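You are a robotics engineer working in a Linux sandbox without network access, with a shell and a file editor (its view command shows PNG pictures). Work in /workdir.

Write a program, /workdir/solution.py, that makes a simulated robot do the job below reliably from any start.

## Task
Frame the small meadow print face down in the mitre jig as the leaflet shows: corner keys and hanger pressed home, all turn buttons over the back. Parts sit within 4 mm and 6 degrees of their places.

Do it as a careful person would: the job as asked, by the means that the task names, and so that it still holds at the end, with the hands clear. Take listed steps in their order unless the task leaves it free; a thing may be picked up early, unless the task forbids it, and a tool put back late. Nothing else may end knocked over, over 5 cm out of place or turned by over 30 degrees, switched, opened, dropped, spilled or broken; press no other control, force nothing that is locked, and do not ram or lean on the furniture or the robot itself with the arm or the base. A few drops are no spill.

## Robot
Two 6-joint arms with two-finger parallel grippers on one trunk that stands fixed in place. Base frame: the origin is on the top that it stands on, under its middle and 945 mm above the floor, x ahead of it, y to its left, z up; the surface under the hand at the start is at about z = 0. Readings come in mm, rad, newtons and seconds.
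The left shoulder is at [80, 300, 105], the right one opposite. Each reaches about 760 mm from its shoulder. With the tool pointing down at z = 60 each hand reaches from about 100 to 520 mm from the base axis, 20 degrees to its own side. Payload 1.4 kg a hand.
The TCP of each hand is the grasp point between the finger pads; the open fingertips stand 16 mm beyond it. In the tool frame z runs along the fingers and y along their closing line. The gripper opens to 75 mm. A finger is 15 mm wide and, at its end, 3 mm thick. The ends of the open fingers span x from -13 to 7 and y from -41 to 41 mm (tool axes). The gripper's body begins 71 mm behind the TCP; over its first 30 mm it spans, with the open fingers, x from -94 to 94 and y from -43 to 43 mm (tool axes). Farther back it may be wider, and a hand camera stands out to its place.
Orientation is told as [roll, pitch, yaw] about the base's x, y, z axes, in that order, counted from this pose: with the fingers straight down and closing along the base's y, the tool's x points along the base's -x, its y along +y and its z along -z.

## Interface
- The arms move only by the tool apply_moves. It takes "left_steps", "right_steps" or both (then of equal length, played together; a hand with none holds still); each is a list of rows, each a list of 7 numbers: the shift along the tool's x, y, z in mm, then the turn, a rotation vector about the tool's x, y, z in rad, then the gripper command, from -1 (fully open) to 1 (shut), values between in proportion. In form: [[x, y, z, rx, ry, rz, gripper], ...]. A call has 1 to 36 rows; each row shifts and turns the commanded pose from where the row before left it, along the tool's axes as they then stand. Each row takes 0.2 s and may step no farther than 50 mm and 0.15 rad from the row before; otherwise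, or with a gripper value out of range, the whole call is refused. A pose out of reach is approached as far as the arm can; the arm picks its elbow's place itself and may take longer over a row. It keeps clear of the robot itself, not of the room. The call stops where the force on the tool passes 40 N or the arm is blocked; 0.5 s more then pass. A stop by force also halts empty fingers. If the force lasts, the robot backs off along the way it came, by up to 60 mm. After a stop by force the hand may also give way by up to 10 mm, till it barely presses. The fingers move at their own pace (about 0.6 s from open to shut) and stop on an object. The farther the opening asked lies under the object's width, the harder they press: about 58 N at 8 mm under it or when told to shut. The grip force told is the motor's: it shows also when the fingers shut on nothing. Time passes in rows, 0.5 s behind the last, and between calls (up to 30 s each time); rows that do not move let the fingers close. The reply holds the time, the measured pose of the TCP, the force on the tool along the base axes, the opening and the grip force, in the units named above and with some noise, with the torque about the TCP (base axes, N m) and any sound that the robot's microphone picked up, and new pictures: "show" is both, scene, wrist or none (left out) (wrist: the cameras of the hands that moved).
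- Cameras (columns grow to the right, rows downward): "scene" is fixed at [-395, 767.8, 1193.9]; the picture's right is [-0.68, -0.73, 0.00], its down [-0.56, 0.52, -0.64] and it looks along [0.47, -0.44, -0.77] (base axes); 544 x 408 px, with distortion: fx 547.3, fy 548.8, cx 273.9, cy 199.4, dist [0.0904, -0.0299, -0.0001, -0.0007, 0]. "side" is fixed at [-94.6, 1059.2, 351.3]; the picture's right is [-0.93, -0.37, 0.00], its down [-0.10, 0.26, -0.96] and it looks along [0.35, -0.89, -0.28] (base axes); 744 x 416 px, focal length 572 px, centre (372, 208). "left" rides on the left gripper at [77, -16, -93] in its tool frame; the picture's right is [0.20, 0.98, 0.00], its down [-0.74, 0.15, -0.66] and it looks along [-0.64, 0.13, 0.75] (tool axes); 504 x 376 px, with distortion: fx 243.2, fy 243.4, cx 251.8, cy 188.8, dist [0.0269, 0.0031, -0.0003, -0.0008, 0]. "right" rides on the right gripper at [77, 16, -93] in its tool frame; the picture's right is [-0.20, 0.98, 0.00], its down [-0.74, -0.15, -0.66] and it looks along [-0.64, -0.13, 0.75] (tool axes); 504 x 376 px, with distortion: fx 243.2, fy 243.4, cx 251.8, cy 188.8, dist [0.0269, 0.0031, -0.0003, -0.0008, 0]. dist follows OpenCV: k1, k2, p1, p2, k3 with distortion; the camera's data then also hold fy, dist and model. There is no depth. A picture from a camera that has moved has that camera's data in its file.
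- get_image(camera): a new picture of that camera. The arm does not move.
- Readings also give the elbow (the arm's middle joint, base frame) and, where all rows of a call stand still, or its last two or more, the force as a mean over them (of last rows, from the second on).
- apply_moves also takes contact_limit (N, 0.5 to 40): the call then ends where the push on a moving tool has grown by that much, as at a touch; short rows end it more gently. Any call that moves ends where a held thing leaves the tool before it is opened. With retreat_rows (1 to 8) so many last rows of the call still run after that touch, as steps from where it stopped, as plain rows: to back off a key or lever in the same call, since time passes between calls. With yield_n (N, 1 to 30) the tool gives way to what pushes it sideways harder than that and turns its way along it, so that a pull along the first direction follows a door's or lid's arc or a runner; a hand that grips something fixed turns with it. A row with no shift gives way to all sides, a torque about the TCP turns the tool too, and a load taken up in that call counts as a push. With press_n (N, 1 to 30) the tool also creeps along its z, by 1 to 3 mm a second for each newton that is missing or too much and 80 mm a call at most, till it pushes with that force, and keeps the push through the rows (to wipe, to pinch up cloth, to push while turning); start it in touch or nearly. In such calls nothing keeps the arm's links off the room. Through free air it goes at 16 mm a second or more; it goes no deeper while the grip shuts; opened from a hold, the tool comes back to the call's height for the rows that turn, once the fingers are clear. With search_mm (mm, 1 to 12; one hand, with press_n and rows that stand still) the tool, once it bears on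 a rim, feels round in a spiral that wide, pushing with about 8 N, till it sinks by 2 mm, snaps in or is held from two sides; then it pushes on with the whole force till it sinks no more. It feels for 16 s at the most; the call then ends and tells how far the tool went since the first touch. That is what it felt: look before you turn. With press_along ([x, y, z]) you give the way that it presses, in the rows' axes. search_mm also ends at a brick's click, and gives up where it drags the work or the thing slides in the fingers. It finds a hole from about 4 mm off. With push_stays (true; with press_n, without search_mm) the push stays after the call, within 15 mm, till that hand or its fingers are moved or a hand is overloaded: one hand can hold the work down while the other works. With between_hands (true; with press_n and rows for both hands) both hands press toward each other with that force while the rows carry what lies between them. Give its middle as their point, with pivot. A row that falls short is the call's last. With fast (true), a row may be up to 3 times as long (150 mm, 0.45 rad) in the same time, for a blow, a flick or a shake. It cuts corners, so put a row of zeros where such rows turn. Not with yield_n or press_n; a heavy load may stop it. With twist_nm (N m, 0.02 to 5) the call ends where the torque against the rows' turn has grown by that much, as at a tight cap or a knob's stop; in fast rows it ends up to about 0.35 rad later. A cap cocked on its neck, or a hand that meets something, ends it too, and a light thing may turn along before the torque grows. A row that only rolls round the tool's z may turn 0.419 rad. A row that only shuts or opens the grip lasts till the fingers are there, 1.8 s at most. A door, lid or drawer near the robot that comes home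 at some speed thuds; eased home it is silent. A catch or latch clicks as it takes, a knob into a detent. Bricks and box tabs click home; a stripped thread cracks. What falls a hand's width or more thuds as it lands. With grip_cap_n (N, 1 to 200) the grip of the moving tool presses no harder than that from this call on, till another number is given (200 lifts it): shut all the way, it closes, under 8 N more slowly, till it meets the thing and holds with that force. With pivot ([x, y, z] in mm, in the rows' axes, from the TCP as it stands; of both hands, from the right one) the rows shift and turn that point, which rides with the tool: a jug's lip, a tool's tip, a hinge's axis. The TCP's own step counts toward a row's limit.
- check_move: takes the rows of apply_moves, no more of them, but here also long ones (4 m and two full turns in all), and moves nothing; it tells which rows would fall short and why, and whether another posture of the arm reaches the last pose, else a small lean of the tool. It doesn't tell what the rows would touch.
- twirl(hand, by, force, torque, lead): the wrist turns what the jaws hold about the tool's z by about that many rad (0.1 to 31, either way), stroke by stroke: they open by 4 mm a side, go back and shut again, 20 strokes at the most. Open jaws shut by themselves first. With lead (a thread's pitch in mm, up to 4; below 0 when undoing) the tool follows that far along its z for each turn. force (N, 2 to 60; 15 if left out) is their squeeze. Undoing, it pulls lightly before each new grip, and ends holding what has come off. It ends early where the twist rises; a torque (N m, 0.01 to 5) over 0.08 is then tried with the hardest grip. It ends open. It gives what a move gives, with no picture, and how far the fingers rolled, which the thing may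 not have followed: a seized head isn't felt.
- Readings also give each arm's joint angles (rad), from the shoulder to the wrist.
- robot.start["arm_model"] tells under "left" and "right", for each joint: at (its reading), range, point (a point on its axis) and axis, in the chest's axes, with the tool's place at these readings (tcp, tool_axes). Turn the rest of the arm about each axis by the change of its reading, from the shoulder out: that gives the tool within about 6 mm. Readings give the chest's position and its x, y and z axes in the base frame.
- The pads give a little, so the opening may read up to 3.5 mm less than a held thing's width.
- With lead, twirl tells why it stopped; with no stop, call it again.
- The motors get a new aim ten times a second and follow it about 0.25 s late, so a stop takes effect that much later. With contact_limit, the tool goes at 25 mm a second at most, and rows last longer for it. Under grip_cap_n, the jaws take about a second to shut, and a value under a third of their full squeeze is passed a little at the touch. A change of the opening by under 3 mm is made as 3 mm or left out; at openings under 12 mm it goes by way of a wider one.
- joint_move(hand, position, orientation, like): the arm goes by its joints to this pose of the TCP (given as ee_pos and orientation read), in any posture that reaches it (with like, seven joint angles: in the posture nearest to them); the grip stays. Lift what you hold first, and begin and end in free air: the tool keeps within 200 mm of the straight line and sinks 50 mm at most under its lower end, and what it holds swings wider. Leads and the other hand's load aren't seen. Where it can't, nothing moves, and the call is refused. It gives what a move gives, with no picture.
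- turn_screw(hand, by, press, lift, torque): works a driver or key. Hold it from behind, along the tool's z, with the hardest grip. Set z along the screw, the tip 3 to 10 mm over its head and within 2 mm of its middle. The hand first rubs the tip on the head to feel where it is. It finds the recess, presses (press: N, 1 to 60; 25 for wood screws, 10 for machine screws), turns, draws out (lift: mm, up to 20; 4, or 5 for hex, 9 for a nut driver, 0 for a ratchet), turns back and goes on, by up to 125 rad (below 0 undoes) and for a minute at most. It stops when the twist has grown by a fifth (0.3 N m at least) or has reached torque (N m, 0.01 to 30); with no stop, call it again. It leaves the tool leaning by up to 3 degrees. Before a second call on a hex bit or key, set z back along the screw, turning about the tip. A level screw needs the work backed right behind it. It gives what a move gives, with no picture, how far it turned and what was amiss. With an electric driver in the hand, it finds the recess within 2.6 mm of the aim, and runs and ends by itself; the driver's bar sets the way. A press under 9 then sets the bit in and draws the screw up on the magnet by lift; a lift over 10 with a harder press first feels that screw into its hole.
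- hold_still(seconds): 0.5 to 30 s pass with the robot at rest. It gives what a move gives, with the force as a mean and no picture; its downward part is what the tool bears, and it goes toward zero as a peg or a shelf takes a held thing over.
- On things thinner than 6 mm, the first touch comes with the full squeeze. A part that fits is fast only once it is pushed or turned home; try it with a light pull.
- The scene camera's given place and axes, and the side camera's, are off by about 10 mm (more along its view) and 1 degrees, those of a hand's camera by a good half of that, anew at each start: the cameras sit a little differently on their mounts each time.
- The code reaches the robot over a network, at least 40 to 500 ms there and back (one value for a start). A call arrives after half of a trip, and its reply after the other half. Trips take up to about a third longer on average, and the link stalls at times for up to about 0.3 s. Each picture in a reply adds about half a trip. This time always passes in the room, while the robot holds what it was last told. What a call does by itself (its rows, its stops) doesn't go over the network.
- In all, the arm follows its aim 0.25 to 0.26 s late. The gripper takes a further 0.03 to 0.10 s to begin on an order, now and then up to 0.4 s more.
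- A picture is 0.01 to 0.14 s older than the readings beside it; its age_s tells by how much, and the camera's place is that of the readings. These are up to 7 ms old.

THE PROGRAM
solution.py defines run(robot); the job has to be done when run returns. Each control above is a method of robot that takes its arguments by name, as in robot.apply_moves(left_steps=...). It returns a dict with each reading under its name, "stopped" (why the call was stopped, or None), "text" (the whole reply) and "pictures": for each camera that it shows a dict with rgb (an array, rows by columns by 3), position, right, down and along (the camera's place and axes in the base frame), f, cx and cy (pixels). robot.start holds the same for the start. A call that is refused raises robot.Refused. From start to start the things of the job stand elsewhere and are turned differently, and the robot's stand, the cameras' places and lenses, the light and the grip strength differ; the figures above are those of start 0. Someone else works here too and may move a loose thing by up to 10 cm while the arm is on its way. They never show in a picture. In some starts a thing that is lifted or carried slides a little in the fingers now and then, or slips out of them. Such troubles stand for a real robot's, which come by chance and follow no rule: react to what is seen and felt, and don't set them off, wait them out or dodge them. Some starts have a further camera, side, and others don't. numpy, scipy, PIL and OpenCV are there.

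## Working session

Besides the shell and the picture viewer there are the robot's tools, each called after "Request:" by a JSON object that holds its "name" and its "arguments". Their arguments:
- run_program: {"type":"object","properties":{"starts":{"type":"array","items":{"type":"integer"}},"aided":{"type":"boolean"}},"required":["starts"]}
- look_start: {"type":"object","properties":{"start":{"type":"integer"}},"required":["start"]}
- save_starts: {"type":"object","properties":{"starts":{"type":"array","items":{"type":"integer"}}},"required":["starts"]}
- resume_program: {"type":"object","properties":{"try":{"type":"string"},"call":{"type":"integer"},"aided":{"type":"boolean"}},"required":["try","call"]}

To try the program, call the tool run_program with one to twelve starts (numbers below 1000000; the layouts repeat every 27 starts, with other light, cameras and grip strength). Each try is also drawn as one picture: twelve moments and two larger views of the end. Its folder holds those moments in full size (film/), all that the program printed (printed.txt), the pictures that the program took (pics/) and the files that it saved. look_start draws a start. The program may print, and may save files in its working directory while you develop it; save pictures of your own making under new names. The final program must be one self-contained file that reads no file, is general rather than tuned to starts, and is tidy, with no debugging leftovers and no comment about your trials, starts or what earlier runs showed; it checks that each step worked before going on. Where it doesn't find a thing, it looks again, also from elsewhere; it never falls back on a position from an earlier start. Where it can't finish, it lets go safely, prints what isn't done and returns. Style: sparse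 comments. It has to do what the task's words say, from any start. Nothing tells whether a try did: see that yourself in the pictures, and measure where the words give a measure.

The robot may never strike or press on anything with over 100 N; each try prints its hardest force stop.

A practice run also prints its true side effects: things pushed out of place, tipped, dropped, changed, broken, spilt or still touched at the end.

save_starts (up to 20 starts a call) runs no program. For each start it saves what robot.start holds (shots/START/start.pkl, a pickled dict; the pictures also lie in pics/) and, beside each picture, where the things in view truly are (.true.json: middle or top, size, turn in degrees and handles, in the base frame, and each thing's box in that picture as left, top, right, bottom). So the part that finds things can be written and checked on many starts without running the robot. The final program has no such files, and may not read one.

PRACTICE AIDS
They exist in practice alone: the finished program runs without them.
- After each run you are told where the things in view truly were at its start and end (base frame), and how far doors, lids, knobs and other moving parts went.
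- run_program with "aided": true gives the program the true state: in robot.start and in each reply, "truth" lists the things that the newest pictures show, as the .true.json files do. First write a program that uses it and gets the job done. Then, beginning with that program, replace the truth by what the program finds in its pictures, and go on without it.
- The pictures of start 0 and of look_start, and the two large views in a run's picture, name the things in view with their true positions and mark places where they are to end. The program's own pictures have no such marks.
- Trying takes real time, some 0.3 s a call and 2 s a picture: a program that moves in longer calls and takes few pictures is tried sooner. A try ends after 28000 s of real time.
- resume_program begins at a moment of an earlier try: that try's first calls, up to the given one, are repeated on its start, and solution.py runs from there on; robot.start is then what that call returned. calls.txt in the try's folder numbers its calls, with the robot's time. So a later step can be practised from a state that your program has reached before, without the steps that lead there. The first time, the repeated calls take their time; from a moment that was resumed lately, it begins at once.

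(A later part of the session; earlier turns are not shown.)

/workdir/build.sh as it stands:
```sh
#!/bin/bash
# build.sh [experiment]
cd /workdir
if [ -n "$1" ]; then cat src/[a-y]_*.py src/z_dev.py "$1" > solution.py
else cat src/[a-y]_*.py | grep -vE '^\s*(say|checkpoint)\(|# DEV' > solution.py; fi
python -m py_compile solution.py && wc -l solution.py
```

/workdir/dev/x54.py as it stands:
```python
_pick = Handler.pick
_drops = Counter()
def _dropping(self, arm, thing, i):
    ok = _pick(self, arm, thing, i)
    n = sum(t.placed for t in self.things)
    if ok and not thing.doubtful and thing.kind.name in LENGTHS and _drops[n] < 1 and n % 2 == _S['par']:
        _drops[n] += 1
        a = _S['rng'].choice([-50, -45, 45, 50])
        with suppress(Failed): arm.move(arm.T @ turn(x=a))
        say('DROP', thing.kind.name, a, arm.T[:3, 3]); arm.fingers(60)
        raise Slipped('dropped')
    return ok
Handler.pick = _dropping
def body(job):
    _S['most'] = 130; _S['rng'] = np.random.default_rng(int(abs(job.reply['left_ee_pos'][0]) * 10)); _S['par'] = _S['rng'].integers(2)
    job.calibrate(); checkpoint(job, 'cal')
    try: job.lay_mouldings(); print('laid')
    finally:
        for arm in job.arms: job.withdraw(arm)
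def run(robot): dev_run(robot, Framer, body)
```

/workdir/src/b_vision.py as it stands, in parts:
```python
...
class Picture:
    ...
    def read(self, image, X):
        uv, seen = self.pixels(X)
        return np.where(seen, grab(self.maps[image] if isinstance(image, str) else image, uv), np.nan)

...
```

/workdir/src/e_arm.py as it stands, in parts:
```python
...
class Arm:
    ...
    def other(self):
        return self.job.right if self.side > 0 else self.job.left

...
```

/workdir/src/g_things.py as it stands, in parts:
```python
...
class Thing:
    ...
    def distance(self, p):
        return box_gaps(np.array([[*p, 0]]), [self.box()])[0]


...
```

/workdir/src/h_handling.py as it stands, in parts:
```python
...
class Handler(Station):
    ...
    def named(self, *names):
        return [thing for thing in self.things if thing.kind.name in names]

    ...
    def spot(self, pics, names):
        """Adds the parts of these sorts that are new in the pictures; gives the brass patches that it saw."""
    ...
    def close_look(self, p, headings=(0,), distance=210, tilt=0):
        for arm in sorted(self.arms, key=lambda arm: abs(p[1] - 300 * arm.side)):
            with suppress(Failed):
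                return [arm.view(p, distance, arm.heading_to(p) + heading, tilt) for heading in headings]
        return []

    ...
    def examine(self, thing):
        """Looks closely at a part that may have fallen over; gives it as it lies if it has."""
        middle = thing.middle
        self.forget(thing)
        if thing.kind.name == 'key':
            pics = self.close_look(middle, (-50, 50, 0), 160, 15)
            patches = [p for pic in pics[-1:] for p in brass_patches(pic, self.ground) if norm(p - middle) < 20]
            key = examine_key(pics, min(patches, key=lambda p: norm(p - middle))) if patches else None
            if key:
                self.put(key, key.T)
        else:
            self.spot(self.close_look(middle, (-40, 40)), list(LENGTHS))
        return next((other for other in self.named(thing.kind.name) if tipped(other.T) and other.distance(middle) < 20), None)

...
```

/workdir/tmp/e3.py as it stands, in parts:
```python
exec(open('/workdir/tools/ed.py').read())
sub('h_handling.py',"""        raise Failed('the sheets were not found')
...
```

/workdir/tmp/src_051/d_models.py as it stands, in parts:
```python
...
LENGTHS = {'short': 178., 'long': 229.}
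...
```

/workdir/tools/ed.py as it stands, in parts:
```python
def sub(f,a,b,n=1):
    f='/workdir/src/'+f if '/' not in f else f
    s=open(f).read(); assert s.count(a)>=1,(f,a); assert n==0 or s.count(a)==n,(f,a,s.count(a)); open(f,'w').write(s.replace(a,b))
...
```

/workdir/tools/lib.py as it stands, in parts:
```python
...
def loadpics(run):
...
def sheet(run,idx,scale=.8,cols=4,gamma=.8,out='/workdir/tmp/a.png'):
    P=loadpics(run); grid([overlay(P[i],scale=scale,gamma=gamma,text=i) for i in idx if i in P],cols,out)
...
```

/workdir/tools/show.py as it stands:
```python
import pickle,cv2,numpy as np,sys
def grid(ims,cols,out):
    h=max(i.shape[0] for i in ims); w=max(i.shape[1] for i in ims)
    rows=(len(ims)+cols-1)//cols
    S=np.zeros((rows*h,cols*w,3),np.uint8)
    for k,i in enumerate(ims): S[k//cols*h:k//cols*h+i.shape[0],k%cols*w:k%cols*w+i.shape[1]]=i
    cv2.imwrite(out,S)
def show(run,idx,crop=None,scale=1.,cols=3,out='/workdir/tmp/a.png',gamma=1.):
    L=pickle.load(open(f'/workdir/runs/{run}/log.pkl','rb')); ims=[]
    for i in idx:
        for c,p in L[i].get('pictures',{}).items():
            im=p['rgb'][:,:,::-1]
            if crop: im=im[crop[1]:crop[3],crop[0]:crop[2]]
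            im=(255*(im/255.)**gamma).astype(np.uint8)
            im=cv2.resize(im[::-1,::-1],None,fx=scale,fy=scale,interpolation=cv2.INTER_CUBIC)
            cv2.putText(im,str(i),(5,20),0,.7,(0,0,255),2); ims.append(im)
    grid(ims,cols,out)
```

View /workdir/tmp/a.png

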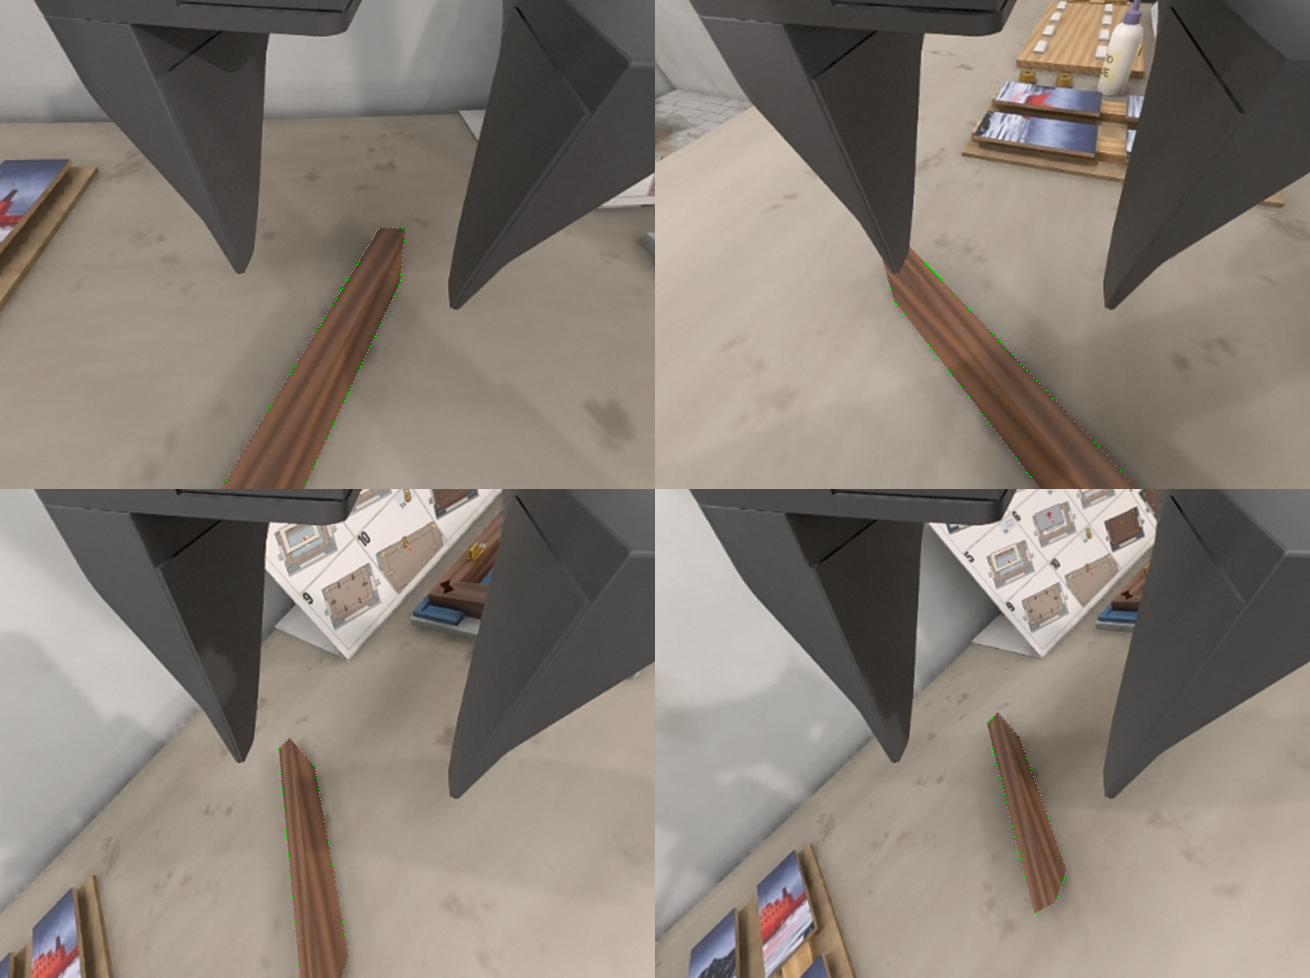

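```bash
cd /workdir && python - <<'EOF'
exec(open('tools/ed.py').read())
sub('src/h_handling.py',"""            self.spot(self.close_look(middle, (-40, 40)), list(LENGTHS))
""","""            self.spot(self.close_look(middle, (-40, 40), 280), list(LENGTHS))
            if all(other.distance(middle) > 20 for other in self.named(*LENGTHS)):
                return thing
""")
EOF
sed -i "s/a = _S\['rng'\].choice(\[-50, -45, 45, 50\])/a = _S['rng'].choice([-65, -55, 45, 55, 65])/" dev/x54.py; ./build.sh dev/x54.py; cat src/e_arm.py
```

```text
2384 solution.py
# ---------------------------------------------------------------- moving an arm

FRICTION = np.array([4.2, 15, 6, 7.5, 7.5, 7]) / 1000
SCATTER = np.array([1.2, 3, 6, 4, 2, 2]) / 1000
OPEN = 75.
FEET = np.array([(60, y + dy, 28, 48) for y in (300, -300) for dy in range(-72, 73, 24)] + [(60, y, 98, 68) for y in (300, -300)], float)


class Slipped(Failed):
    """The held thing left the fingers."""


class Blocked(Failed):
    """No way to a pose was found."""


class Short(Failed):
    """An arm fell short of a pose."""


def box(T, x0, x1, y0, y1, z0, z1):
    """An obstacle: the pose of its middle, inverted, and its half sizes."""
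    low, high = np.array([x0, y0, z0]), np.array([x1, y1, z1])
    return inv(T @ pose((low + high) / 2)), abs(high - low) / 2


def box_gaps(balls, boxes):
    """Least distance from balls (x, y, z, radius) to each box."""
    M, half = np.array([b[0] for b in boxes]), np.array([b[1] for b in boxes])
    d = abs(balls[:, :3] @ M[:, :3, :3].transpose(0, 2, 1) + M[:, None, :3, 3]) - half[:, None]
    return (norm(np.maximum(d, 0), axis=2) + np.minimum(d.max(2), 0) - balls[:, 3]).min(1)


def ball_gap(a, b):
    return (norm(a[:, None, :3] - b[None, :, :3], axis=2) - a[:, 3:] - b[:, 3]).min()


def beads(points, radius, step):
    """Balls along a polyline."""
    points = np.array(points, float)
    P = np.vstack([np.linspace(a, b, int(norm(b - a) / step) + 2) for a, b in zip(points, points[1:])])
    return np.c_[P, np.full(len(P), radius)]


def moved(T, balls):
    return np.c_[app(T, balls[:, :3]), balls[:, 3]]


FINGER_BALLS = np.vstack([
    beads([(4, 1.5, -58), (4, 1.5, 14.5), (-5, 1.5, 14.5), (-35, 2, -14), (-62, 2, -39), (-92, 2, -53), (-92, 2, -68)], 1.5, 11),
    beads([(4, 3, 3), (4, 7, -14), (4, 23, -52), (4, 23, -66), (-92, 23, -66), (-92, 23, -53), (-62, 16, -39), (-35, 7, -14)], 1.5, 14)])
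LINKS, UPPER_ARM = slice(-14, None), slice(-5, -1)


class Arm:
    def __init__(self, job, name):
        self.job, self.name, self.side = job, name, 1 if name == 'left' else -1
        self.cal, self.mount = Calibration(self.side), nominal_mount(self.side)
        self.fix, self.way, self.droop, self.q = np.eye(4), np.zeros(6), np.zeros(6), None
        self.gap, self.gentle, self.load, self.hold = OPEN, False, None, np.eye(4)
        self.update(job.robot.start)
        self.aim, self.aim_known = self.read, False
        self.body = np.array([(x, y, -82, 24) for x in (-72, -40, -8) for y in (-22, 22)] +
                             [(-44, 0, -118, 34), (80, -16 * self.side, -107, 29), (30, -8 * self.side, -120, 18)], float)
        self.parked = np.array([.85 * self.side, -.55, 1.85, 1.35, 0, 0])
        self.parked_balls = np.array([ball for ball in self.balls(self.parked) if ball[3] > 2])

    def update(self, reply):
        self.read = pose(reply[self.name + '_ee_pos'], Rotation.from_euler('xyz', reply[self.name + '_orientation']).as_matrix() @ DOWN)
        q = joints_for(self.side, self.read)
        if self.q is not None:
            self.way = np.clip(self.way + (q - self.q) / .0024, -1, 1)
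        self.q, self.opening = q, reply[self.name + '_opening']
        self.force = np.array(reply[self.name + '_contact_force'])

    @property
    def T(self):
        return self.fix @ self.cal.pose(self.q, self.way)

    @property
    def other(self):
        return self.job.right if self.side > 0 else self.job.left

    def joints(self, T, way=0.):
        return self.cal.joints(inv(self.fix) @ T, way)

    # clearance

    def hand_balls(self, gap=None):
        fingers = FINGER_BALLS + [0, (self.gap if gap is None else gap) / 2, 0, 0]
        return np.vstack([fingers, fingers * [1, -1, 1, 1], self.body])

    def balls(self, q, gap=None, loaded=True):
        T, P, A = chain(self.side, q + self.cal.offset)
        links = [[(*P[4], 36), (*(P[4] + 62 * A[4]), 44), (*((P[3] + P[4]) / 2 + 58 * A[4]), 34)],
                 np.c_[np.linspace(P[3], P[2], 6), [40, 36, 36, 40, 45, 50]], np.c_[np.linspace(P[2], P[1], 5), [45, 44, 43, 43, 45]]]
        hand = self.hand_balls(gap)
        if loaded and self.load:
            hand = np.vstack([hand, moved(self.hold, self.load.kind.balls)])
        return moved(self.fix @ self.cal.base, np.vstack([moved(T, hand)] + links))

    def clearance(self, q, gap=None, skip=(), other=True):
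        """Least distance from the arm and its load to the room, the mast and the other arm, as it is or else parked."""
        if q is None:
            return -np.inf
        B, skip = self.balls(q, gap), (*skip, self.load)
        least = min(box_gaps(B[:-1], [b for name, b in self.job.obstacles.items() if name not in skip]).min(),
                    (norm(B[:, :2], axis=1) - B[:, 3]).min() - 55, ball_gap(B[:LINKS.start], np.vstack([FEET, B[UPPER_ARM]])))
        return min(least, ball_gap(B, self.other.balls(self.other.q)) - 10 if other else ball_gap(B, self.other.parked_balls) - 35)

    def room(self, T, gap=None, skip=(), other=False):
        return self.clearance(self.joints(T), gap, skip, other)

    # rows

    def send(self, aims, gap=None, **options):
        """Plays these commanded poses."""
        self.gap = self.gap if gap is None else gap
        grip = float(np.clip(1 - 2 * self.gap / OPEN, -1, 1))
        path = [self.aim]
        for aim in aims:
            distance, angle = apart(path[-1], aim)
            n, last = int(max(distance / 45, angle / 8)) + 1, path[-1]
            path += [blend(last, aim, (i + 1) / n) for i in range(n)]
        rows = [[*map(float, untwist(inv(a) @ b)), grip] for a, b in zip(path, path[1:])]
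        for i in range(0, len(rows), 36):
            lead = self.aim @ inv(self.read)
            reply = self.job.call('apply_moves', **{self.name + '_steps': rows[i:i + 36]}, **options)
            if reply['stopped'] or any('reach' in key for key in reply):
                self.aim, self.aim_known = self.read if reply['stopped'] or i else lead @ self.read, False
                if 'left the tool' in (reply['stopped'] or ''):
                    raise Slipped(f'something slipped out of the {self.name} hand')
                raise Short(f"the {self.name} arm was stopped: {reply['stopped'] or 'out of reach'}")
        self.aim = path[-1]

    def aim_at(self, q):
        return chain(self.side, np.clip(q, LOW - .03, HIGH + .03))[0]

    def lag(self):
        """How far each joint's command leads it, beyond what holds it against gravity."""
        return joints_for(self.side, self.aim) - self.q - self.droop

    def follow(self, qs, learn=True):
        """Goes through these joint angles, leading each joint by its friction."""
        lead, aims, first, last = np.clip(self.lag() / FRICTION, -1, 1), [], self.q, self.q
        for q in qs:
            lead = np.clip(lead + (q - last) / .002, -1, 1)
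            aims.append(self.aim_at(q + self.droop + lead * FRICTION))
            last = q
        self.send(aims + aims[-1:])
        if learn:
            self.droop = self.droop + .4 * (abs(self.q - first) > .015) * np.clip(self.lag() - lead * FRICTION, -.02, .02)

    def settle(self, T, across=.5, height=.8, angle=.8, point=(0, 0, TIP), tries=14, way=UP):
        """Brings a point of the tool to its place in small steps, by the joints that are likeliest to get it there."""
        weights = np.diag(1 / np.r_[across, across, height, [rad(angle)] * 3])
        weights[:2, 2] = -way[:2] / way[2] / across
        for _ in range(tries):
            now = self.T
            e = weights @ np.r_[app(T, point) - app(now, point), rotvec(T[:3, :3] @ now[:3, :3].T)]
            if max(norm(e[:2]), abs(e[2]), norm(e[3:])) < 1:
                return True
            ideal, P, A = chain(self.side, self.q + self.cal.offset)
            J = weights @ np.c_[np.cross(A, app(ideal, point) - P), A].T
            options = []
            for used in list(itertools.product((False, True), repeat=6))[1:]:
                dq = np.zeros(6)
                dq[list(used)] = np.linalg.lstsq(J[:, used], e, rcond=None)[0]
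                scatter = np.minimum(SCATTER, .4 * SCATTER + .4 * abs(dq)) * used
                options.append((norm(e - J @ dq) ** 2 + norm(J * scatter) ** 2, dq))
            dq = min(options, key=lambda o: o[0])[1]
            lag, sign = self.lag(), np.sign(dq)
            lag = np.where(dq == 0, lag, sign * np.clip(lag * sign, .8 * FRICTION, FRICTION + .02))
            self.send([self.aim_at(self.q + self.droop + lag + dq)] * 2)
        return False

    def dip(self, T, point, rise, depth):
        """Lowers a point of the tool through its place at T by the shoulder alone, while friction holds the other joints."""
        q, shoulder = self.joints(T), np.eye(6)[1]
        _, P, A = chain(self.side, q + self.cal.offset)
        way = np.cross(A[1], app(T, point) - P[1])
        start = self.fix @ self.cal.pose(q + shoulder * rise / way[2])
        self.move(start, 8)
        n = _S['calls']  # DEV
        self.settle(start, .35, 1.6, 1, point, 18, way)
        e = app(self.T, point) - app(T, point); say('dip', _S['calls'] - n, e - way * e[2] / way[2], e[2]); q0 = self.q  # DEV
        angle = (app(T, point)[2] - depth - app(self.T, point)[2]) / way[2] + FRICTION[1]
        rest = self.q + self.droop + self.lag() / 2
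        self.send([self.aim_at(rest + shoulder * (angle - self.lag()[1] / 2) * t) for t in (0, .4, .7, 1, 1)])
        e = app(self.T, point) - app(T, point); say('dipped', e - way * e[2] / way[2], e[2], (self.q - q0) * 1000, self.force)  # DEV

    def wiggle(self, T, radius, turns=2, start=None):
        """Circles on the way to a pose, so that friction holds neither the joints nor a part that is being set in."""
        angles = np.arange(8 * turns + 3) * np.pi / 4
        radii = radius * np.minimum(1, np.minimum(angles + .8, angles[-1] - angles) / 2.3)
        centres = [T if start is None else blend(start, T, t) for t in ramp(angles, 0, angles[-8])]
        qs = [self.joints(shift(r * np.cos(a), r * np.sin(a)) @ centre) for r, a, centre in zip(radii, angles, centres)]
        if min(map(margin, qs)) < -.03:
            return self.move(T)
        self.send([self.aim_at(q + self.droop) for q in qs])

    def line(self, T, step=25., start=None):
        start = self.T if start is None else start
        distance, angle = apart(start, T)
        n = int(max(distance / step, angle / min(6, step / 2))) + 1
        return [self.joints(blend(start, T, (i + 1) / n)) for i in range(n)]

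    def move(self, T, step=15.):
        """Straight to a pose, without looking for obstacles."""
        qs = self.line(T, step)
        if min(map(margin, qs)) < -.03:
            raise Failed(f'the {self.name} arm cannot reach')
        self.follow(qs)

    def over(self, T, height):
        """The pose so much higher and, beside the arm's foot, a little away from it."""
        out = T[:2, 3] - [60, 300 * self.side]
        return shift(*out / norm(out) * .45 * height * ramp(norm(out), 175, 135), height) @ T

    def above(self, T, height):
        """The same, leaning forward where the arm is at its end."""
        heading = rad(self.heading_to(T[:3, 3]))
        for lean in range(0, 50, 4):
            goal = pose(self.over(T, height)[:3, 3], rot(rad(lean) * np.array([np.sin(heading), -np.cos(heading), 0])) @ T[:3, :3])
            if margin(self.joints(goal)) > .01:
                return goal
        raise Failed(f'the {self.name} arm cannot rise')

    def lift(self, height, step=15.):
        first = self.over(self.T, min(height, 25))
        if height > 25 and margin(self.joints(first)) > 0:
            return self.follow(self.line(first, step) + self.line(self.above(self.T, height), step, first))
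        return self.move(self.above(self.T, height), step)

    def fingers(self, gap, gently=False):
        options = {'grip_cap_n': 14 if gently else 200} if gently or self.gentle else {}
        self.gentle = gently
        self.send([self.aim] * (6 if gently else 3), gap, **options)

    def push(self, force):
        """Bears down till something snaps home or the force is reached, and comes back."""
        start, depth = self.aim, 0.
        while not self.job.snapped and self.force[2] < force and depth < 85:
            depth += np.clip((force - self.force[2]) / 1.2, 3, 12)
            self.send([shift(z=-depth) @ start] * 3)
            say('push', depth, self.force, app(self.T, (0, 0, TIP)), self.job.snapped)
        self.send([shift(z=-depth * t) @ start for t in (.7, .4, .1)])

    def renew_aim(self):
        """A stop or a push leaves the commanded pose unknown; this sets it anew, in free air."""
        if not self.aim_known:
            angles = Rotation.from_matrix(self.read[:3, :3] @ DOWN).as_euler('xyz')
            aim = self.read
            with suppress(self.job.robot.Refused):
                self.job.call('joint_move', hand=self.name, position=aim[:3, 3].tolist(), orientation=angles.tolist(),
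                              like=self.job.reply[self.name + '_joint angles'])
                self.aim, self.aim_known = aim, True

    # planning

    def between(self, a, b):
        n = int(max(abs(b - a).max() / .09, apart(chain(self.side, a)[0], chain(self.side, b)[0])[0] / 28)) + 1
        return [a + (b - a) * (i + 1) / n for i in range(n)]

    def route(self, goal):
        """Legs of joint angles that lead to the goal, clear of everything."""
        start = self.q
        ends, spare = [self.clearance(q) for q in (start, goal)], min(-.035, margin(start) - .02)
        if ends[1] < 0 or margin(goal) < 0:
            raise Failed(f'the {self.name} arm has no room at its goal')
        near = [chain(self.side, q)[0][:3, 3] for q in (start, goal)]

        def free(qs):
            for q in qs:
                if margin(q) < spare:
                    return False
                p = chain(self.side, q)[0][:3, 3]
                if self.clearance(q) < min([18] + [e - 3 + .15 * norm(p - at) for e, at in zip(ends, near)]):
                    return False
            return True

        def shortened(path):
            path, corners = [q for a, b in zip(path, path[1:]) for q in [a, *self.between(a, b)[1:-1:2]]] + path[-1:], [0]
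            while corners[-1] < len(path) - 1:
                i = corners[-1]
                corners.append(next(j for j in range(len(path) - 1, i, -1) if j == i + 1 or free(self.between(path[i], path[j]))))
            return [path[i] for i in corners]

        line = self.line(self.fix @ self.cal.pose(goal))
        if free(line) and abs(np.diff([start] + line, axis=0)).max() < .3:
            return [line]
        if free(self.between(start, goal)):
            return [self.between(start, goal)]
        trees = [(start, None)], [(goal, None)]
        for i in range(1500):
            spread = .15 + i / 400
            target = np.clip(start + (goal - start) * self.job.random.random() +
                             self.job.random.normal(0, spread, 6) * [1, .8, .8, 1, .6, 1], LOW + .12, HIGH - .12)
            joined = []
            for tree in trees:
                node = min(tree, key=lambda n: norm(n[0] - target))
                if free(self.between(node[0], target)[::-1]):
                    tree.append((target, node))
                    joined.append(tree[-1])
            if len(joined) == 2:
                path = []
                for node in joined[0], joined[1][1]:
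                    path.reverse()
                    while node:
                        path.append(node[0])
                        node = node[1]
                path = shortened(shortened(path)[::-1])[::-1]
                return [self.between(a, b) for a, b in zip(path, path[1:])]
        raise Blocked(f'the {self.name} arm finds no way')

    def travel(self, T):
        if apart(self.T, T)[0] > 90 and margin(self.cal.joints(T)) > 0:
            self.fix = np.eye(4)
        if self.other.in_way(self, T):
            self.other.park()
        try:
            self.go(self.joints(T))
        except Blocked:
            if self.other.load is not None:
                raise
            self.other.park()
            self.go(self.joints(T))

    def go(self, q):
        for last in False, False, True:
            try:
                self.renew_aim()
                for leg in self.route(q):
                    self.follow(leg)
                return
            except Short:
                if last:
                    raise

    def in_way(self, mover, T):
        if self.load is not None or margin(mover.joints(T)) < 0:
            return False
        return ball_gap(mover.balls(mover.joints(T)), self.balls(self.q)) < 80

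    def park(self):
        if abs(self.q - self.parked).max() > .1:
            self.go(self.parked)

    # looking

    def look(self):
        self.send([self.aim])
        data = self.job.call('get_image', camera=self.name)['pictures'][self.name]
        pic = Picture(data, self.mount, self.opening, self.T @ self.mount)
        pic.data, self.picture = data, pic
        pic.hide(np.vstack([self.balls(self.q)[LINKS], self.other.balls(self.other.q, loaded=False)]))
        return pic

    def viewpoint(self, target, distance, heading, tilt, roll=0., ahead=20.):
        """Tool pose whose camera has the target this far off, in the free part of its picture."""
        R = downward((0, 0, 0), heading, tilt, roll)[:3, :3]
        ray = R @ np.array([-np.sin(rad(ahead)), .06 * self.side, np.cos(rad(ahead))])
        return pose(np.asarray(target) - ray * distance - R @ self.mount[:3, 3], R)

    def heading_to(self, p):
        return np.degrees(np.arctan2(p[1] - 300 * self.side, p[0] - 60))

    def view(self, target, distance, heading=None, tilt=0., ahead=20.):
        """Goes to the nearest possible viewpoint to the one asked for, and takes a picture."""
        self.gap = self.gap if self.load else OPEN
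        heading = self.heading_to(target) if heading is None else heading
        options = itertools.product((0, 15, -15, 30, -30, 50, -50, 75, -75, 105, -105, 180), (0, -15, 10, 20, 32, 45),
                                    (0, 25, 55, 90), (0, -12, 12))
        for dh, dt, dd, da in sorted(options, key=lambda o: abs(o[0]) + 2 * abs(o[1]) + .7 * o[2] + 1.5 * abs(o[3])):
            T = self.viewpoint(target, distance + dd, heading + dh, tilt + dt, 0, ahead + da)
            if margin(self.joints(T)) > .03 and self.room(T, other=self.other.load is not None) > 14:
                self.travel(T)
                return self.job.look(self)
        raise Failed(f'the {self.name} arm cannot look there')
```

Request:
{"name": "run_program", "arguments": {"starts": [165,171,172,173,174,175], "aided": true}}

```text
start 165: the program ran to its end; ended at 608 s after 289 calls; force stops 0; side effects: none; picture: runs/055_start165/film.png
truly, at the start (base frame, mm): long walnut moulding middle [334.0, 416.0, 11.0], turned -10.0 degrees; short walnut moulding middle [303.0, 492.0, 11.0], turned 3.0 degrees; long walnut moulding middle [348.0, 594.0, 11.0], turned -27.0 degrees; short walnut moulding middle [252.0, 339.0, 11.0], turned -178.0 degrees; acrylic glazing middle [436.0, -223.0, 70.0], turned 0.0 degrees; window mount middle [436.0, -295.0, 70.0], turned 0.0 degrees; small meadow print middle [436.0, -187.0, 70.0], turned 0.0 degrees; foam filler sheet middle [436.0, -260.0, 70.0], turned 0.0 degrees; hardboard back middle [435.0, -334.0, 70.0], turned 0.0 degrees; dovetail key middle [383.0, -390.0, 8.0], turned -86.0 degrees; dovetail key middle [333.0, -74.0, 8.0], turned -151.0 degrees; dovetail key middle [196.0, -358.0, 8.0], turned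 -151.0 degrees; dovetail key middle [404.0, -50.0, 8.0], turned 144.0 degrees; press-on hanger middle [152.0, -269.0, 5.0], turned -74.0 degrees; second turn button middle [383.0, 409.0, 26.0], turned to 0.0 degrees (shut 0.0, open 110.0); first turn button middle [305.0, 423.0, 26.0], turned to 0.0 degrees (shut 0.0, open 110.0)
truly, at the end (base frame, mm): long walnut moulding middle [226.0, 114.0, 23.0], turned -90.0 degrees; short walnut moulding middle [301.0, 15.0, 23.0], turned 0.0 degrees; long walnut moulding middle [374.0, 114.0, 23.0], turned 90.0 degrees; short walnut moulding middle [299.0, 214.0, 23.0], turned 180.0 degrees; acrylic glazing middle [436.0, -223.0, 70.0], turned 0.0 degrees; window mount middle [436.0, -295.0, 70.0], turned 0.0 degrees; small meadow print middle [436.0, -187.0, 70.0], turned 0.0 degrees; foam filler sheet middle [436.0, -260.0, 70.0], turned 0.0 degrees; hardboard back middle [435.0, -334.0, 70.0], turned 0.0 degrees; dovetail key middle [383.0, -390.0, 8.0], turned -86.0 degrees; dovetail key middle [333.0, -74.0, 8.0], turned -151.0 degrees; dovetail key middle [196.0, -358.0, 8.0], turned -151.0 degrees; dovetail key middle [404.0, -50.0, 8.0], turned 144.0 degrees; press-on hanger middle [152.0, -269.0, 5.0], turned -74.0 degrees; sixth turn button middle [289.0, 212.0, 38.0], turned to 0.0 degrees (shut 0.0, open 110.0); first turn button middle [228.0, 144.0, 38.0], turned to -0.0 degrees (shut 0.0, open 110.0)
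truly, parts that move: second turn button turns from 0 (shut) to 110 (open) degrees: 0 at the start, 0 to 0 on the way, 0 at the end; first turn button turns from 0 (shut) to 110 (open) degrees: 0 at the start, 0 to 0 on the way, -0 at the end; sixth turn button turns from 0 (shut) to 110 (open) degrees: 0 at the start, 0 to 0 on the way, 0 at the end; third turn button turns from 0 (shut) to 110 (open) degrees: 0 at the start, 0 to 0 on the way, 0 at the end; fifth turn button turns from 0 (shut) to 110 (open) degrees: 0 at the start, 0 to 0.7 on the way, 0.7 at the end; fourth turn button turns from 0 (shut) to 110 (open) degrees: 0 at the start, 0 to 0.7 on the way, 0.6 at the end
laid

start 171: the program ran to its end; ended at 911 s after 190 calls; force stops 0; side effects: none; picture: runs/055_start171/film.png
truly, at the start (base frame, mm): long walnut moulding middle [207.0, 97.0, 11.0], turned 31.0 degrees; short walnut moulding middle [402.0, 296.0, 11.0], turned -4.0 degrees; long walnut moulding middle [255.0, 370.0, 11.0], turned 3.0 degrees; short walnut moulding middle [341.0, 237.0, 11.0], turned 4.0 degrees; acrylic glazing middle [464.0, -381.0, 70.0], turned -6.0 degrees; window mount middle [457.0, -453.0, 70.0], turned -6.0 degrees; small meadow print middle [468.0, -345.0, 70.0], turned -6.0 degrees; foam filler sheet middle [460.0, -418.0, 70.0], turned -6.0 degrees; hardboard back middle [453.0, -492.0, 70.0], turned -6.0 degrees; dovetail key middle [297.0, -327.0, 8.0], turned 172.0 degrees; dovetail key middle [174.0, -485.0, 8.0], turned -26.0 degrees; dovetail key middle [465.0, -578.0, 8.0], turned -8.0 degrees; dovetail key middle [405.0, -568.0, 8.0], turned -24.0 degrees; press-on hanger middle [326.0, -463.0, 5.0], turned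 49.0 degrees; third turn button middle [413.0, 297.0, 26.0], turned to 0.0 degrees (shut 0.0, open 110.0); sixth turn button middle [351.0, 239.0, 26.0], turned to 0.0 degrees (shut 0.0, open 110.0)
truly, at the end (base frame, mm): long walnut moulding middle [207.0, 97.0, 11.0], turned 31.0 degrees; short walnut moulding middle [403.0, 306.0, 11.0], turned -11.0 degrees; long walnut moulding middle [255.0, 370.0, 11.0], turned 3.0 degrees; short walnut moulding middle [338.0, 280.0, 13.0], turned -6.0 degrees; acrylic glazing middle [464.0, -381.0, 70.0], turned -6.0 degrees; window mount middle [457.0, -453.0, 70.0], turned -6.0 degrees; small meadow print middle [468.0, -345.0, 70.0], turned -6.0 degrees; foam filler sheet middle [460.0, -418.0, 70.0], turned -6.0 degrees; hardboard back middle [453.0, -492.0, 70.0], turned -6.0 degrees; dovetail key middle [297.0, -327.0, 8.0], turned 172.0 degrees; dovetail key middle [174.0, -485.0, 8.0], turned -26.0 degrees; dovetail key middle [465.0, -578.0, 8.0], turned -8.0 degrees; dovetail key middle [405.0, -568.0, 8.0], turned -24.0 degrees; press-on hanger middle [326.0, -463.0, 5.0], turned 49.0 degrees; fourth turn button middle [225.0, 371.0, 26.0], turned to 0.0 degrees (shut 0.0, open 110.0); wave print middle [293.0, 585.0, 21.0], turned -90.0 degrees
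truly, parts that move: third turn button turns from 0 (shut) to 110 (open) degrees: 0 at the start, 0 to 0 on the way, 0 at the end; sixth turn button turns from 0 (shut) to 110 (open) degrees: 0 at the start, 0 to 0 on the way, 0 at the end; fourth turn button turns from 0 (shut) to 110 (open) degrees: 0 at the start, 0 to 0 on the way, 0 at the end; fifth turn button turns from 0 (shut) to 110 (open) degrees: 0 at the start, 0 to 0 on the way, 0 at the end; second turn button turns from 0 (shut) to 110 (open) degrees: 0 at the start, 0 to 0 on the way, 0 at the end; first turn button turns from 0 (shut) to 110 (open) degrees: 0 at the start, 0 to 0 on the way, 0 at the end
<run_path>.Failed: not found: short

start 172: the program ran to its end; ended at 496 s after 278 calls; force stops 0; side effects: none; picture: runs/055_start172/film.png
truly, at the start (base frame, mm): long walnut moulding middle [299.0, 358.0, 11.0], turned 2.0 degrees; short walnut moulding middle [367.0, 502.0, 11.0], turned 1.0 degrees; long walnut moulding middle [466.0, 614.0, 11.0], turned -147.0 degrees; short walnut moulding middle [386.0, 427.0, 11.0], turned 1.0 degrees; acrylic glazing middle [468.0, -202.0, 70.0], turned 0.0 degrees; window mount middle [468.0, -273.0, 70.0], turned 0.0 degrees; small meadow print middle [468.0, -166.0, 70.0], turned 0.0 degrees; foam filler sheet middle [468.0, -240.0, 70.0], turned 0.0 degrees; hardboard back middle [469.0, -314.0, 70.0], turned 0.0 degrees; dovetail key middle [132.0, 68.0, 8.0], turned -35.0 degrees; dovetail key middle [381.0, -386.0, 8.0], turned -65.0 degrees; dovetail key middle [226.0, -284.0, 8.0], turned -92.0 degrees; dovetail key middle [240.0, -87.0, 8.0], turned 96.0 degrees; press-on hanger middle [363.0,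 -74.0, 5.0], turned 38.0 degrees; second turn button middle [348.0, 362.0, 26.0], turned to 0.0 degrees (shut 0.0, open 110.0); slotted sheet holder middle [468.0, -240.0, 13.0], turned -90.0 degrees
truly, at the end (base frame, mm): long walnut moulding middle [374.0, 114.0, 23.0], turned 90.0 degrees; short walnut moulding middle [300.0, 15.0, 23.0], turned 0.0 degrees; long walnut moulding middle [225.0, 115.0, 23.0], turned -90.0 degrees; short walnut moulding middle [299.0, 215.0, 23.0], turned -180.0 degrees; acrylic glazing middle [468.0, -202.0, 70.0], turned 0.0 degrees; window mount middle [468.0, -273.0, 70.0], turned 0.0 degrees; small meadow print middle [468.0, -166.0, 70.0], turned 0.0 degrees; foam filler sheet middle [468.0, -240.0, 70.0], turned 0.0 degrees; hardboard back middle [469.0, -314.0, 70.0], turned 0.0 degrees; dovetail key middle [132.0, 68.0, 8.0], turned -35.0 degrees; dovetail key middle [381.0, -386.0, 8.0], turned -65.0 degrees; dovetail key middle [226.0, -284.0, 8.0], turned -92.0 degrees; press-on hanger middle [363.0, -74.0, 5.0], turned 38.0 degrees; sixth turn button middle [289.0, 213.0, 38.0], turned to 0.0 degrees (shut 0.0, open 110.0); fourth turn button middle [228.0, 144.0, 38.0], turned to 1.0 degrees (shut 0.0, open 110.0); second turn button middle [372.0, 164.0, 38.0], turned to 0.0 degrees (shut 0.0, open 110.0)
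truly, parts that move: second turn button turns from 0 (shut) to 110 (open) degrees: 0 at the start, 0 to 0 on the way, 0 at the end; first turn button turns from 0 (shut) to 110 (open) degrees: 0 at the start, 0 to 0 on the way, 0 at the end; sixth turn button turns from 0 (shut) to 110 (open) degrees: 0 at the start, 0 to 0 on the way, 0 at the end; third turn button turns from 0 (shut) to 110 (open) degrees: 0 at the start, 0 to 0 on the way, 0 at the end; fifth turn button turns from 0 (shut) to 110 (open) degrees: 0 at the start, 0 to 0.9 on the way, 0.9 at the end; fourth turn button turns from 0 (shut) to 110 (open) degrees: 0 at the start, 0 to 1 on the way, 1 at the end
laid

start 173: the program ran to its end; ended at 468 s after 249 calls; force stops 0; side effects: none; picture: runs/055_start173/film.png
truly, at the start (base frame, mm): long walnut moulding middle [255.0, 360.0, 11.0], turned -3.0 degrees; short walnut moulding middle [411.0, 536.0, 11.0], turned 6.0 degrees; long walnut moulding middle [414.0, 598.0, 11.0], turned 2.0 degrees; short walnut moulding middle [418.0, 451.0, 11.0], turned -13.0 degrees; acrylic glazing middle [396.0, -180.0, 70.0], turned 5.0 degrees; window mount middle [402.0, -252.0, 70.0], turned 5.0 degrees; small meadow print middle [393.0, -144.0, 70.0], turned 5.0 degrees; foam filler sheet middle [399.0, -217.0, 70.0], turned 5.0 degrees; hardboard back middle [405.0, -291.0, 70.0], turned 5.0 degrees; dovetail key middle [80.0, -181.0, 8.0], turned -146.0 degrees; dovetail key middle [164.0, -377.0, 8.0], turned -93.0 degrees; dovetail key middle [464.0, -377.0, 8.0], turned 61.0 degrees; dovetail key middle [361.0, -381.0, 8.0], turned 39.0 degrees; press-on hanger middle [221.0, -110.0, 5.0], turned 41.0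 degrees; second turn button middle [305.0, 359.0, 26.0], turned to 0.0 degrees (shut 0.0, open 110.0); sixth turn button middle [428.0, 451.0, 26.0], turned to 0.0 degrees (shut 0.0, open 110.0)
truly, at the end (base frame, mm): long walnut moulding middle [374.0, 116.0, 23.0], turned 90.0 degrees; short walnut moulding middle [299.0, 215.0, 23.0], turned 180.0 degrees; long walnut moulding middle [225.0, 115.0, 23.0], turned -90.0 degrees; short walnut moulding middle [300.0, 15.0, 23.0], turned 0.0 degrees; acrylic glazing middle [396.0, -180.0, 70.0], turned 5.0 degrees; window mount middle [402.0, -252.0, 70.0], turned 5.0 degrees; small meadow print middle [393.0, -144.0, 70.0], turned 5.0 degrees; foam filler sheet middle [399.0, -217.0, 70.0], turned 5.0 degrees; hardboard back middle [405.0, -291.0, 70.0], turned 5.0 degrees; dovetail key middle [80.0, -181.0, 8.0], turned -146.0 degrees; dovetail key middle [164.0, -377.0, 8.0], turned -93.0 degrees; dovetail key middle [464.0, -377.0, 8.0], turned 61.0 degrees; dovetail key middle [361.0, -381.0, 8.0], turned 39.0 degrees; third turn button middle [289.0, 212.0, 38.0], turned to 1.7 degrees (shut 0.0, open 110.0); fourth turn button middle [227.0, 144.0, 38.0], turned to 0.0 degrees (shut 0.0, open 110.0); second turn button middle [372.0, 165.0, 38.0], turned to 0.2 degrees (shut 0.0, open 110.0)
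truly, parts that move: second turn button turns from 0 (shut) to 110 (open) degrees: 0 at the start, 0 to 0.2 on the way, 0.2 at the end; sixth turn button turns from 0 (shut) to 110 (open) degrees: 0 at the start, 0 to 0 on the way, 0 at the end; first turn button turns from 0 (shut) to 110 (open) degrees: 0 at the start, 0 to 0 on the way, 0 at the end; fourth turn button turns from 0 (shut) to 110 (open) degrees: 0 at the start, 0 to 0 on the way, 0 at the end; third turn button turns from 0 (shut) to 110 (open) degrees: 0 at the start, 0 to 1.7 on the way, 1.7 at the end; fifth turn button turns from 0 (shut) to 110 (open) degrees: 0 at the start, 0 to 0 on the way, 0 at the end
laid

start 174: the program ran to its end; ended at 625 s after 295 calls; force stops 0; side effects: none; picture: runs/055_start174/film.png
truly, at the start (base frame, mm): long walnut moulding middle [290.0, 338.0, 11.0], turned -28.0 degrees; short walnut moulding middle [306.0, 507.0, 11.0], turned -11.0 degrees; long walnut moulding middle [285.0, 640.0, 11.0], turned 22.0 degrees; short walnut moulding middle [353.0, 443.0, 11.0], turned 0.0 degrees; acrylic glazing middle [477.0, -178.0, 70.0], turned 6.0 degrees; window mount middle [484.0, -249.0, 70.0], turned 6.0 degrees; small meadow print middle [473.0, -142.0, 70.0], turned 6.0 degrees; foam filler sheet middle [480.0, -215.0, 70.0], turned 6.0 degrees; hardboard back middle [488.0, -288.0, 70.0], turned 6.0 degrees; dovetail key middle [189.0, -208.0, 8.0], turned -101.0 degrees; dovetail key middle [330.0, -305.0, 8.0], turned -51.0 degrees; dovetail key middle [406.0, -355.0, 8.0], turned -124.0 degrees; dovetail key middle [223.0, -384.0, 8.0], turned -88.0 degrees; press-on hanger middle [243.0, -39.0, 5.0], turned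 1.0 degrees; second turn button middle [335.0, 316.0, 26.0], turned to 0.0 degrees (shut 0.0, open 110.0); first turn button middle [265.0, 353.0, 26.0], turned to 0.0 degrees (shut 0.0, open 110.0)
truly, at the end (base frame, mm): long walnut moulding middle [374.0, 115.0, 23.0], turned 90.0 degrees; short walnut moulding middle [300.0, 215.0, 23.0], turned 180.0 degrees; long walnut moulding middle [226.0, 115.0, 23.0], turned -90.0 degrees; short walnut moulding middle [300.0, 15.0, 23.0], turned 0.0 degrees; acrylic glazing middle [477.0, -178.0, 70.0], turned 6.0 degrees; window mount middle [484.0, -249.0, 70.0], turned 6.0 degrees; small meadow print middle [473.0, -142.0, 70.0], turned 6.0 degrees; foam filler sheet middle [480.0, -215.0, 70.0], turned 6.0 degrees; hardboard back middle [488.0, -288.0, 70.0], turned 6.0 degrees; dovetail key middle [189.0, -208.0, 8.0], turned -101.0 degrees; dovetail key middle [330.0, -305.0, 8.0], turned -51.0 degrees; dovetail key middle [406.0, -355.0, 8.0], turned -124.0 degrees; dovetail key middle [223.0, -384.0, 8.0], turned -88.0 degrees; press-on hanger middle [243.0, -39.0, 5.0], turned 1.0 degrees; third turn button middle [290.0, 213.0, 38.0], turned to 0.1 degrees (shut 0.0, open 110.0); fourth turn button middle [229.0, 144.0, 38.0], turned to 0.3 degrees (shut 0.0, open 110.0)
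truly, parts that move: second turn button turns from 0 (shut) to 110 (open) degrees: 0 at the start, 0 to 0 on the way, 0 at the end; first turn button turns from 0 (shut) to 110 (open) degrees: 0 at the start, 0 to 0 on the way, 0 at the end; sixth turn button turns from 0 (shut) to 110 (open) degrees: 0 at the start, 0 to 0 on the way, 0 at the end; third turn button turns from 0 (shut) to 110 (open) degrees: 0 at the start, 0 to 0.1 on the way, 0.1 at the end; fourth turn button turns from 0 (shut) to 110 (open) degrees: 0 at the start, 0 to 0.9 on the way, 0.3 at the end; fifth turn button turns from 0 (shut) to 110 (open) degrees: 0 at the start, 0 to 1.7 on the way, 1.1 at the end
laid

start 175: the program ran to its end; ended at 768 s after 348 calls; force stops 0; side effects: none; picture: runs/055_start175/film.png
truly, at the start (base frame, mm): long walnut moulding middle [254.0, 106.0, 11.0], turned 7.0 degrees; short walnut moulding middle [300.0, 301.0, 11.0], turned 8.0 degrees; long walnut moulding middle [311.0, 363.0, 11.0], turned 0.0 degrees; short walnut moulding middle [322.0, 185.0, 11.0], turned 7.0 degrees; acrylic glazing middle [427.0, -398.0, 70.0], turned -5.0 degrees; window mount middle [421.0, -469.0, 70.0], turned -5.0 degrees; small meadow print middle [431.0, -362.0, 70.0], turned -5.0 degrees; foam filler sheet middle [424.0, -435.0, 70.0], turned -5.0 degrees; hardboard back middle [417.0, -509.0, 70.0], turned -5.0 degrees; dovetail key middle [176.0, -436.0, 8.0], turned 22.0 degrees; dovetail key middle [237.0, -352.0, 8.0], turned 72.0 degrees; dovetail key middle [459.0, -588.0, 8.0], turned -123.0 degrees; press-on hanger middle [356.0, -278.0, 5.0], turned 109.0 degrees; fifth turn button middle [361.0, 365.0, 26.0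], turned to 0.0 degrees (shut 0.0, open 110.0); third turn button middle [310.0, 304.0, 26.0], turned to 0.0 degrees (shut 0.0, open 110.0); sixth turn button middle [332.0, 188.0, 26.0], turned to 0.0 degrees (shut 0.0, open 110.0)
truly, at the end (base frame, mm): long walnut moulding middle [374.0, -86.0, 23.0], turned 90.0 degrees; short walnut moulding middle [300.0, -185.0, 23.0], turned 0.0 degrees; long walnut moulding middle [226.0, -86.0, 23.0], turned -90.0 degrees; short walnut moulding middle [301.0, 14.0, 23.0], turned -180.0 degrees; acrylic glazing middle [427.0, -398.0, 70.0], turned -5.0 degrees; window mount middle [421.0, -469.0, 70.0], turned -5.0 degrees; small meadow print middle [431.0, -362.0, 70.0], turned -5.0 degrees; foam filler sheet middle [424.0, -435.0, 70.0], turned -5.0 degrees; hardboard back middle [417.0, -509.0, 70.0], turned -5.0 degrees; dovetail key middle [176.0, -436.0, 8.0], turned 22.0 degrees; dovetail key middle [237.0, -352.0, 8.0], turned 72.0 degrees; dovetail key middle [443.0, -283.0, 8.0], turned 72.0 degrees; dovetail key middle [459.0, -588.0, 8.0], turned -123.0 degrees; wave print middle [293.0, 585.0, 21.0], turned -90.0 degrees; slotted sheet holder middle [424.0, -435.0, 13.0], turned -95.0 degrees; bow print middle [293.0, 675.0, 21.0], turned -90.0 degrees
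truly, parts that move: fifth turn button turns from 0 (shut) to 110 (open) degrees: 0 at the start, 0 to 0.4 on the way, 0.3 at the end; third turn button turns from 0 (shut) to 110 (open) degrees: 0 at the start, 0 to 0 on the way, 0 at the end; sixth turn button turns from 0 (shut) to 110 (open) degrees: 0 at the start, 0 to 0.1 on the way, 0.1 at the end; fourth turn button turns from 0 (shut) to 110 (open) degrees: 0 at the start, 0 to 0.5 on the way, 0.4 at the end; first turn button turns from 0 (shut) to 110 (open) degrees: 0 at the start, 0 to 0 on the way, 0 at the end; second turn button turns from 0 (shut) to 110 (open) degrees: 0 at the start, 0 to 0 on the way, 0 at the end
laid
```

```bash
cd /workdir && for s in 165 171 172 173 174 175; do echo == $s; grep -a -E "tipping|TROUBLE|DROP|home" runs/055_start$s/log.txt | sed 's/np.float64//g' | cut -c1-150 | head -40; done; cat > tmp/t55.py <<'EOF'
exec(open('tools/lib.py').read())
P=loadpics('055_start171'); n=len(P); print(n)
sheet('055_start171',range(n-28,n-20),scale=.65)
EOF
rm -f tmp/a.png; python tmp/t55.py
```

```text
== 165
[117 p27] home
[130 p28] DROP long 55 [344.72 590.87  87.81]
[131 p28] TROUBLE dropped
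[140 p31] tipping [333.47 564.79   0.62] -27.23 (-114.5, 114.5, -11, 11, 0, 30) left 0 (array([300.32, 132.64,  30.99]), (0.013593592838500111))
[193 p37] home
[203 p38] TROUBLE the long was missed
[241 p44] home
[253 p45] DROP short -65 [251.84 341.54  91.51]
[254 p45] TROUBLE dropped
[287 p51] home
== 171
[97 p26] DROP short 65 [339.12 234.64  87.71]
[98 p26] TROUBLE dropped
== 172
[90 p24] DROP short 45 [385.71 425.59  88.69]
[91 p24] TROUBLE dropped
[126 p29] home
[129 p30] TROUBLE the long is gone
[165 p35] home
[176 p36] DROP long 45 [442.14 602.86  89.81]
[177 p36] TROUBLE dropped
[226 p43] home
[276 p49] home
== 173
[115 p27] home
[123 p28] DROP long 55 [255.46 355.99  90.79]
[124 p28] TROUBLE dropped
[160 p34] home
[191 p38] home
[200 p39] DROP short 55 [414.81 535.34  88.8 ]
[201 p39] TROUBLE dropped
[247 p46] home
== 174
[88 p23] DROP short 45 [308.49 504.9   89.65]
[89 p23] TROUBLE dropped
[122 p28] home
[148 p32] home
[160 p33] DROP long -65 [292.01 639.91  87.71]
[161 p33] TROUBLE dropped
[170 p36] tipping [294.43 631.1    3.45] 16.93 (-114.5, 114.5, -11, 11, 0, 30) left 0 (array([317.24, 296.8 ,  13.89]), (19.98798340123502))
[181 p37] TROUBLE something slipped out of the left hand
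[217 p42] home
[223 p44] tipping [323.41 292.9   -0.35] -5.79 (-114.5, 114.5, -11, 11, 0, 30) left 0 (array([317.24, 296.8 ,  13.89]), (19.98798340123502))
[255 p47] TROUBLE something slipped out of the left hand
[293 p52] home
== 175
[96 p25] DROP short -65 [323.14 183.1   87.54]
[97 p25] TROUBLE dropped
[148 p32] home
[185 p36] home
[196 p37] DROP long -55 [315.67 358.52  87.34]
[197 p37] TROUBLE dropped
[206 p40] tipping [318.35 341.71   0.1 ] -5.53 (-114.5, 114.5, -11, 11, 0, 30) left 0 (array([317.74, 236.54,  13.89]), (19.807448607014216))
[267 p49] home
[275 p50] TROUBLE something slipped out of the left hand
[293 p52] TROUBLE something slipped out of the left hand
[347 p59] home
54
```

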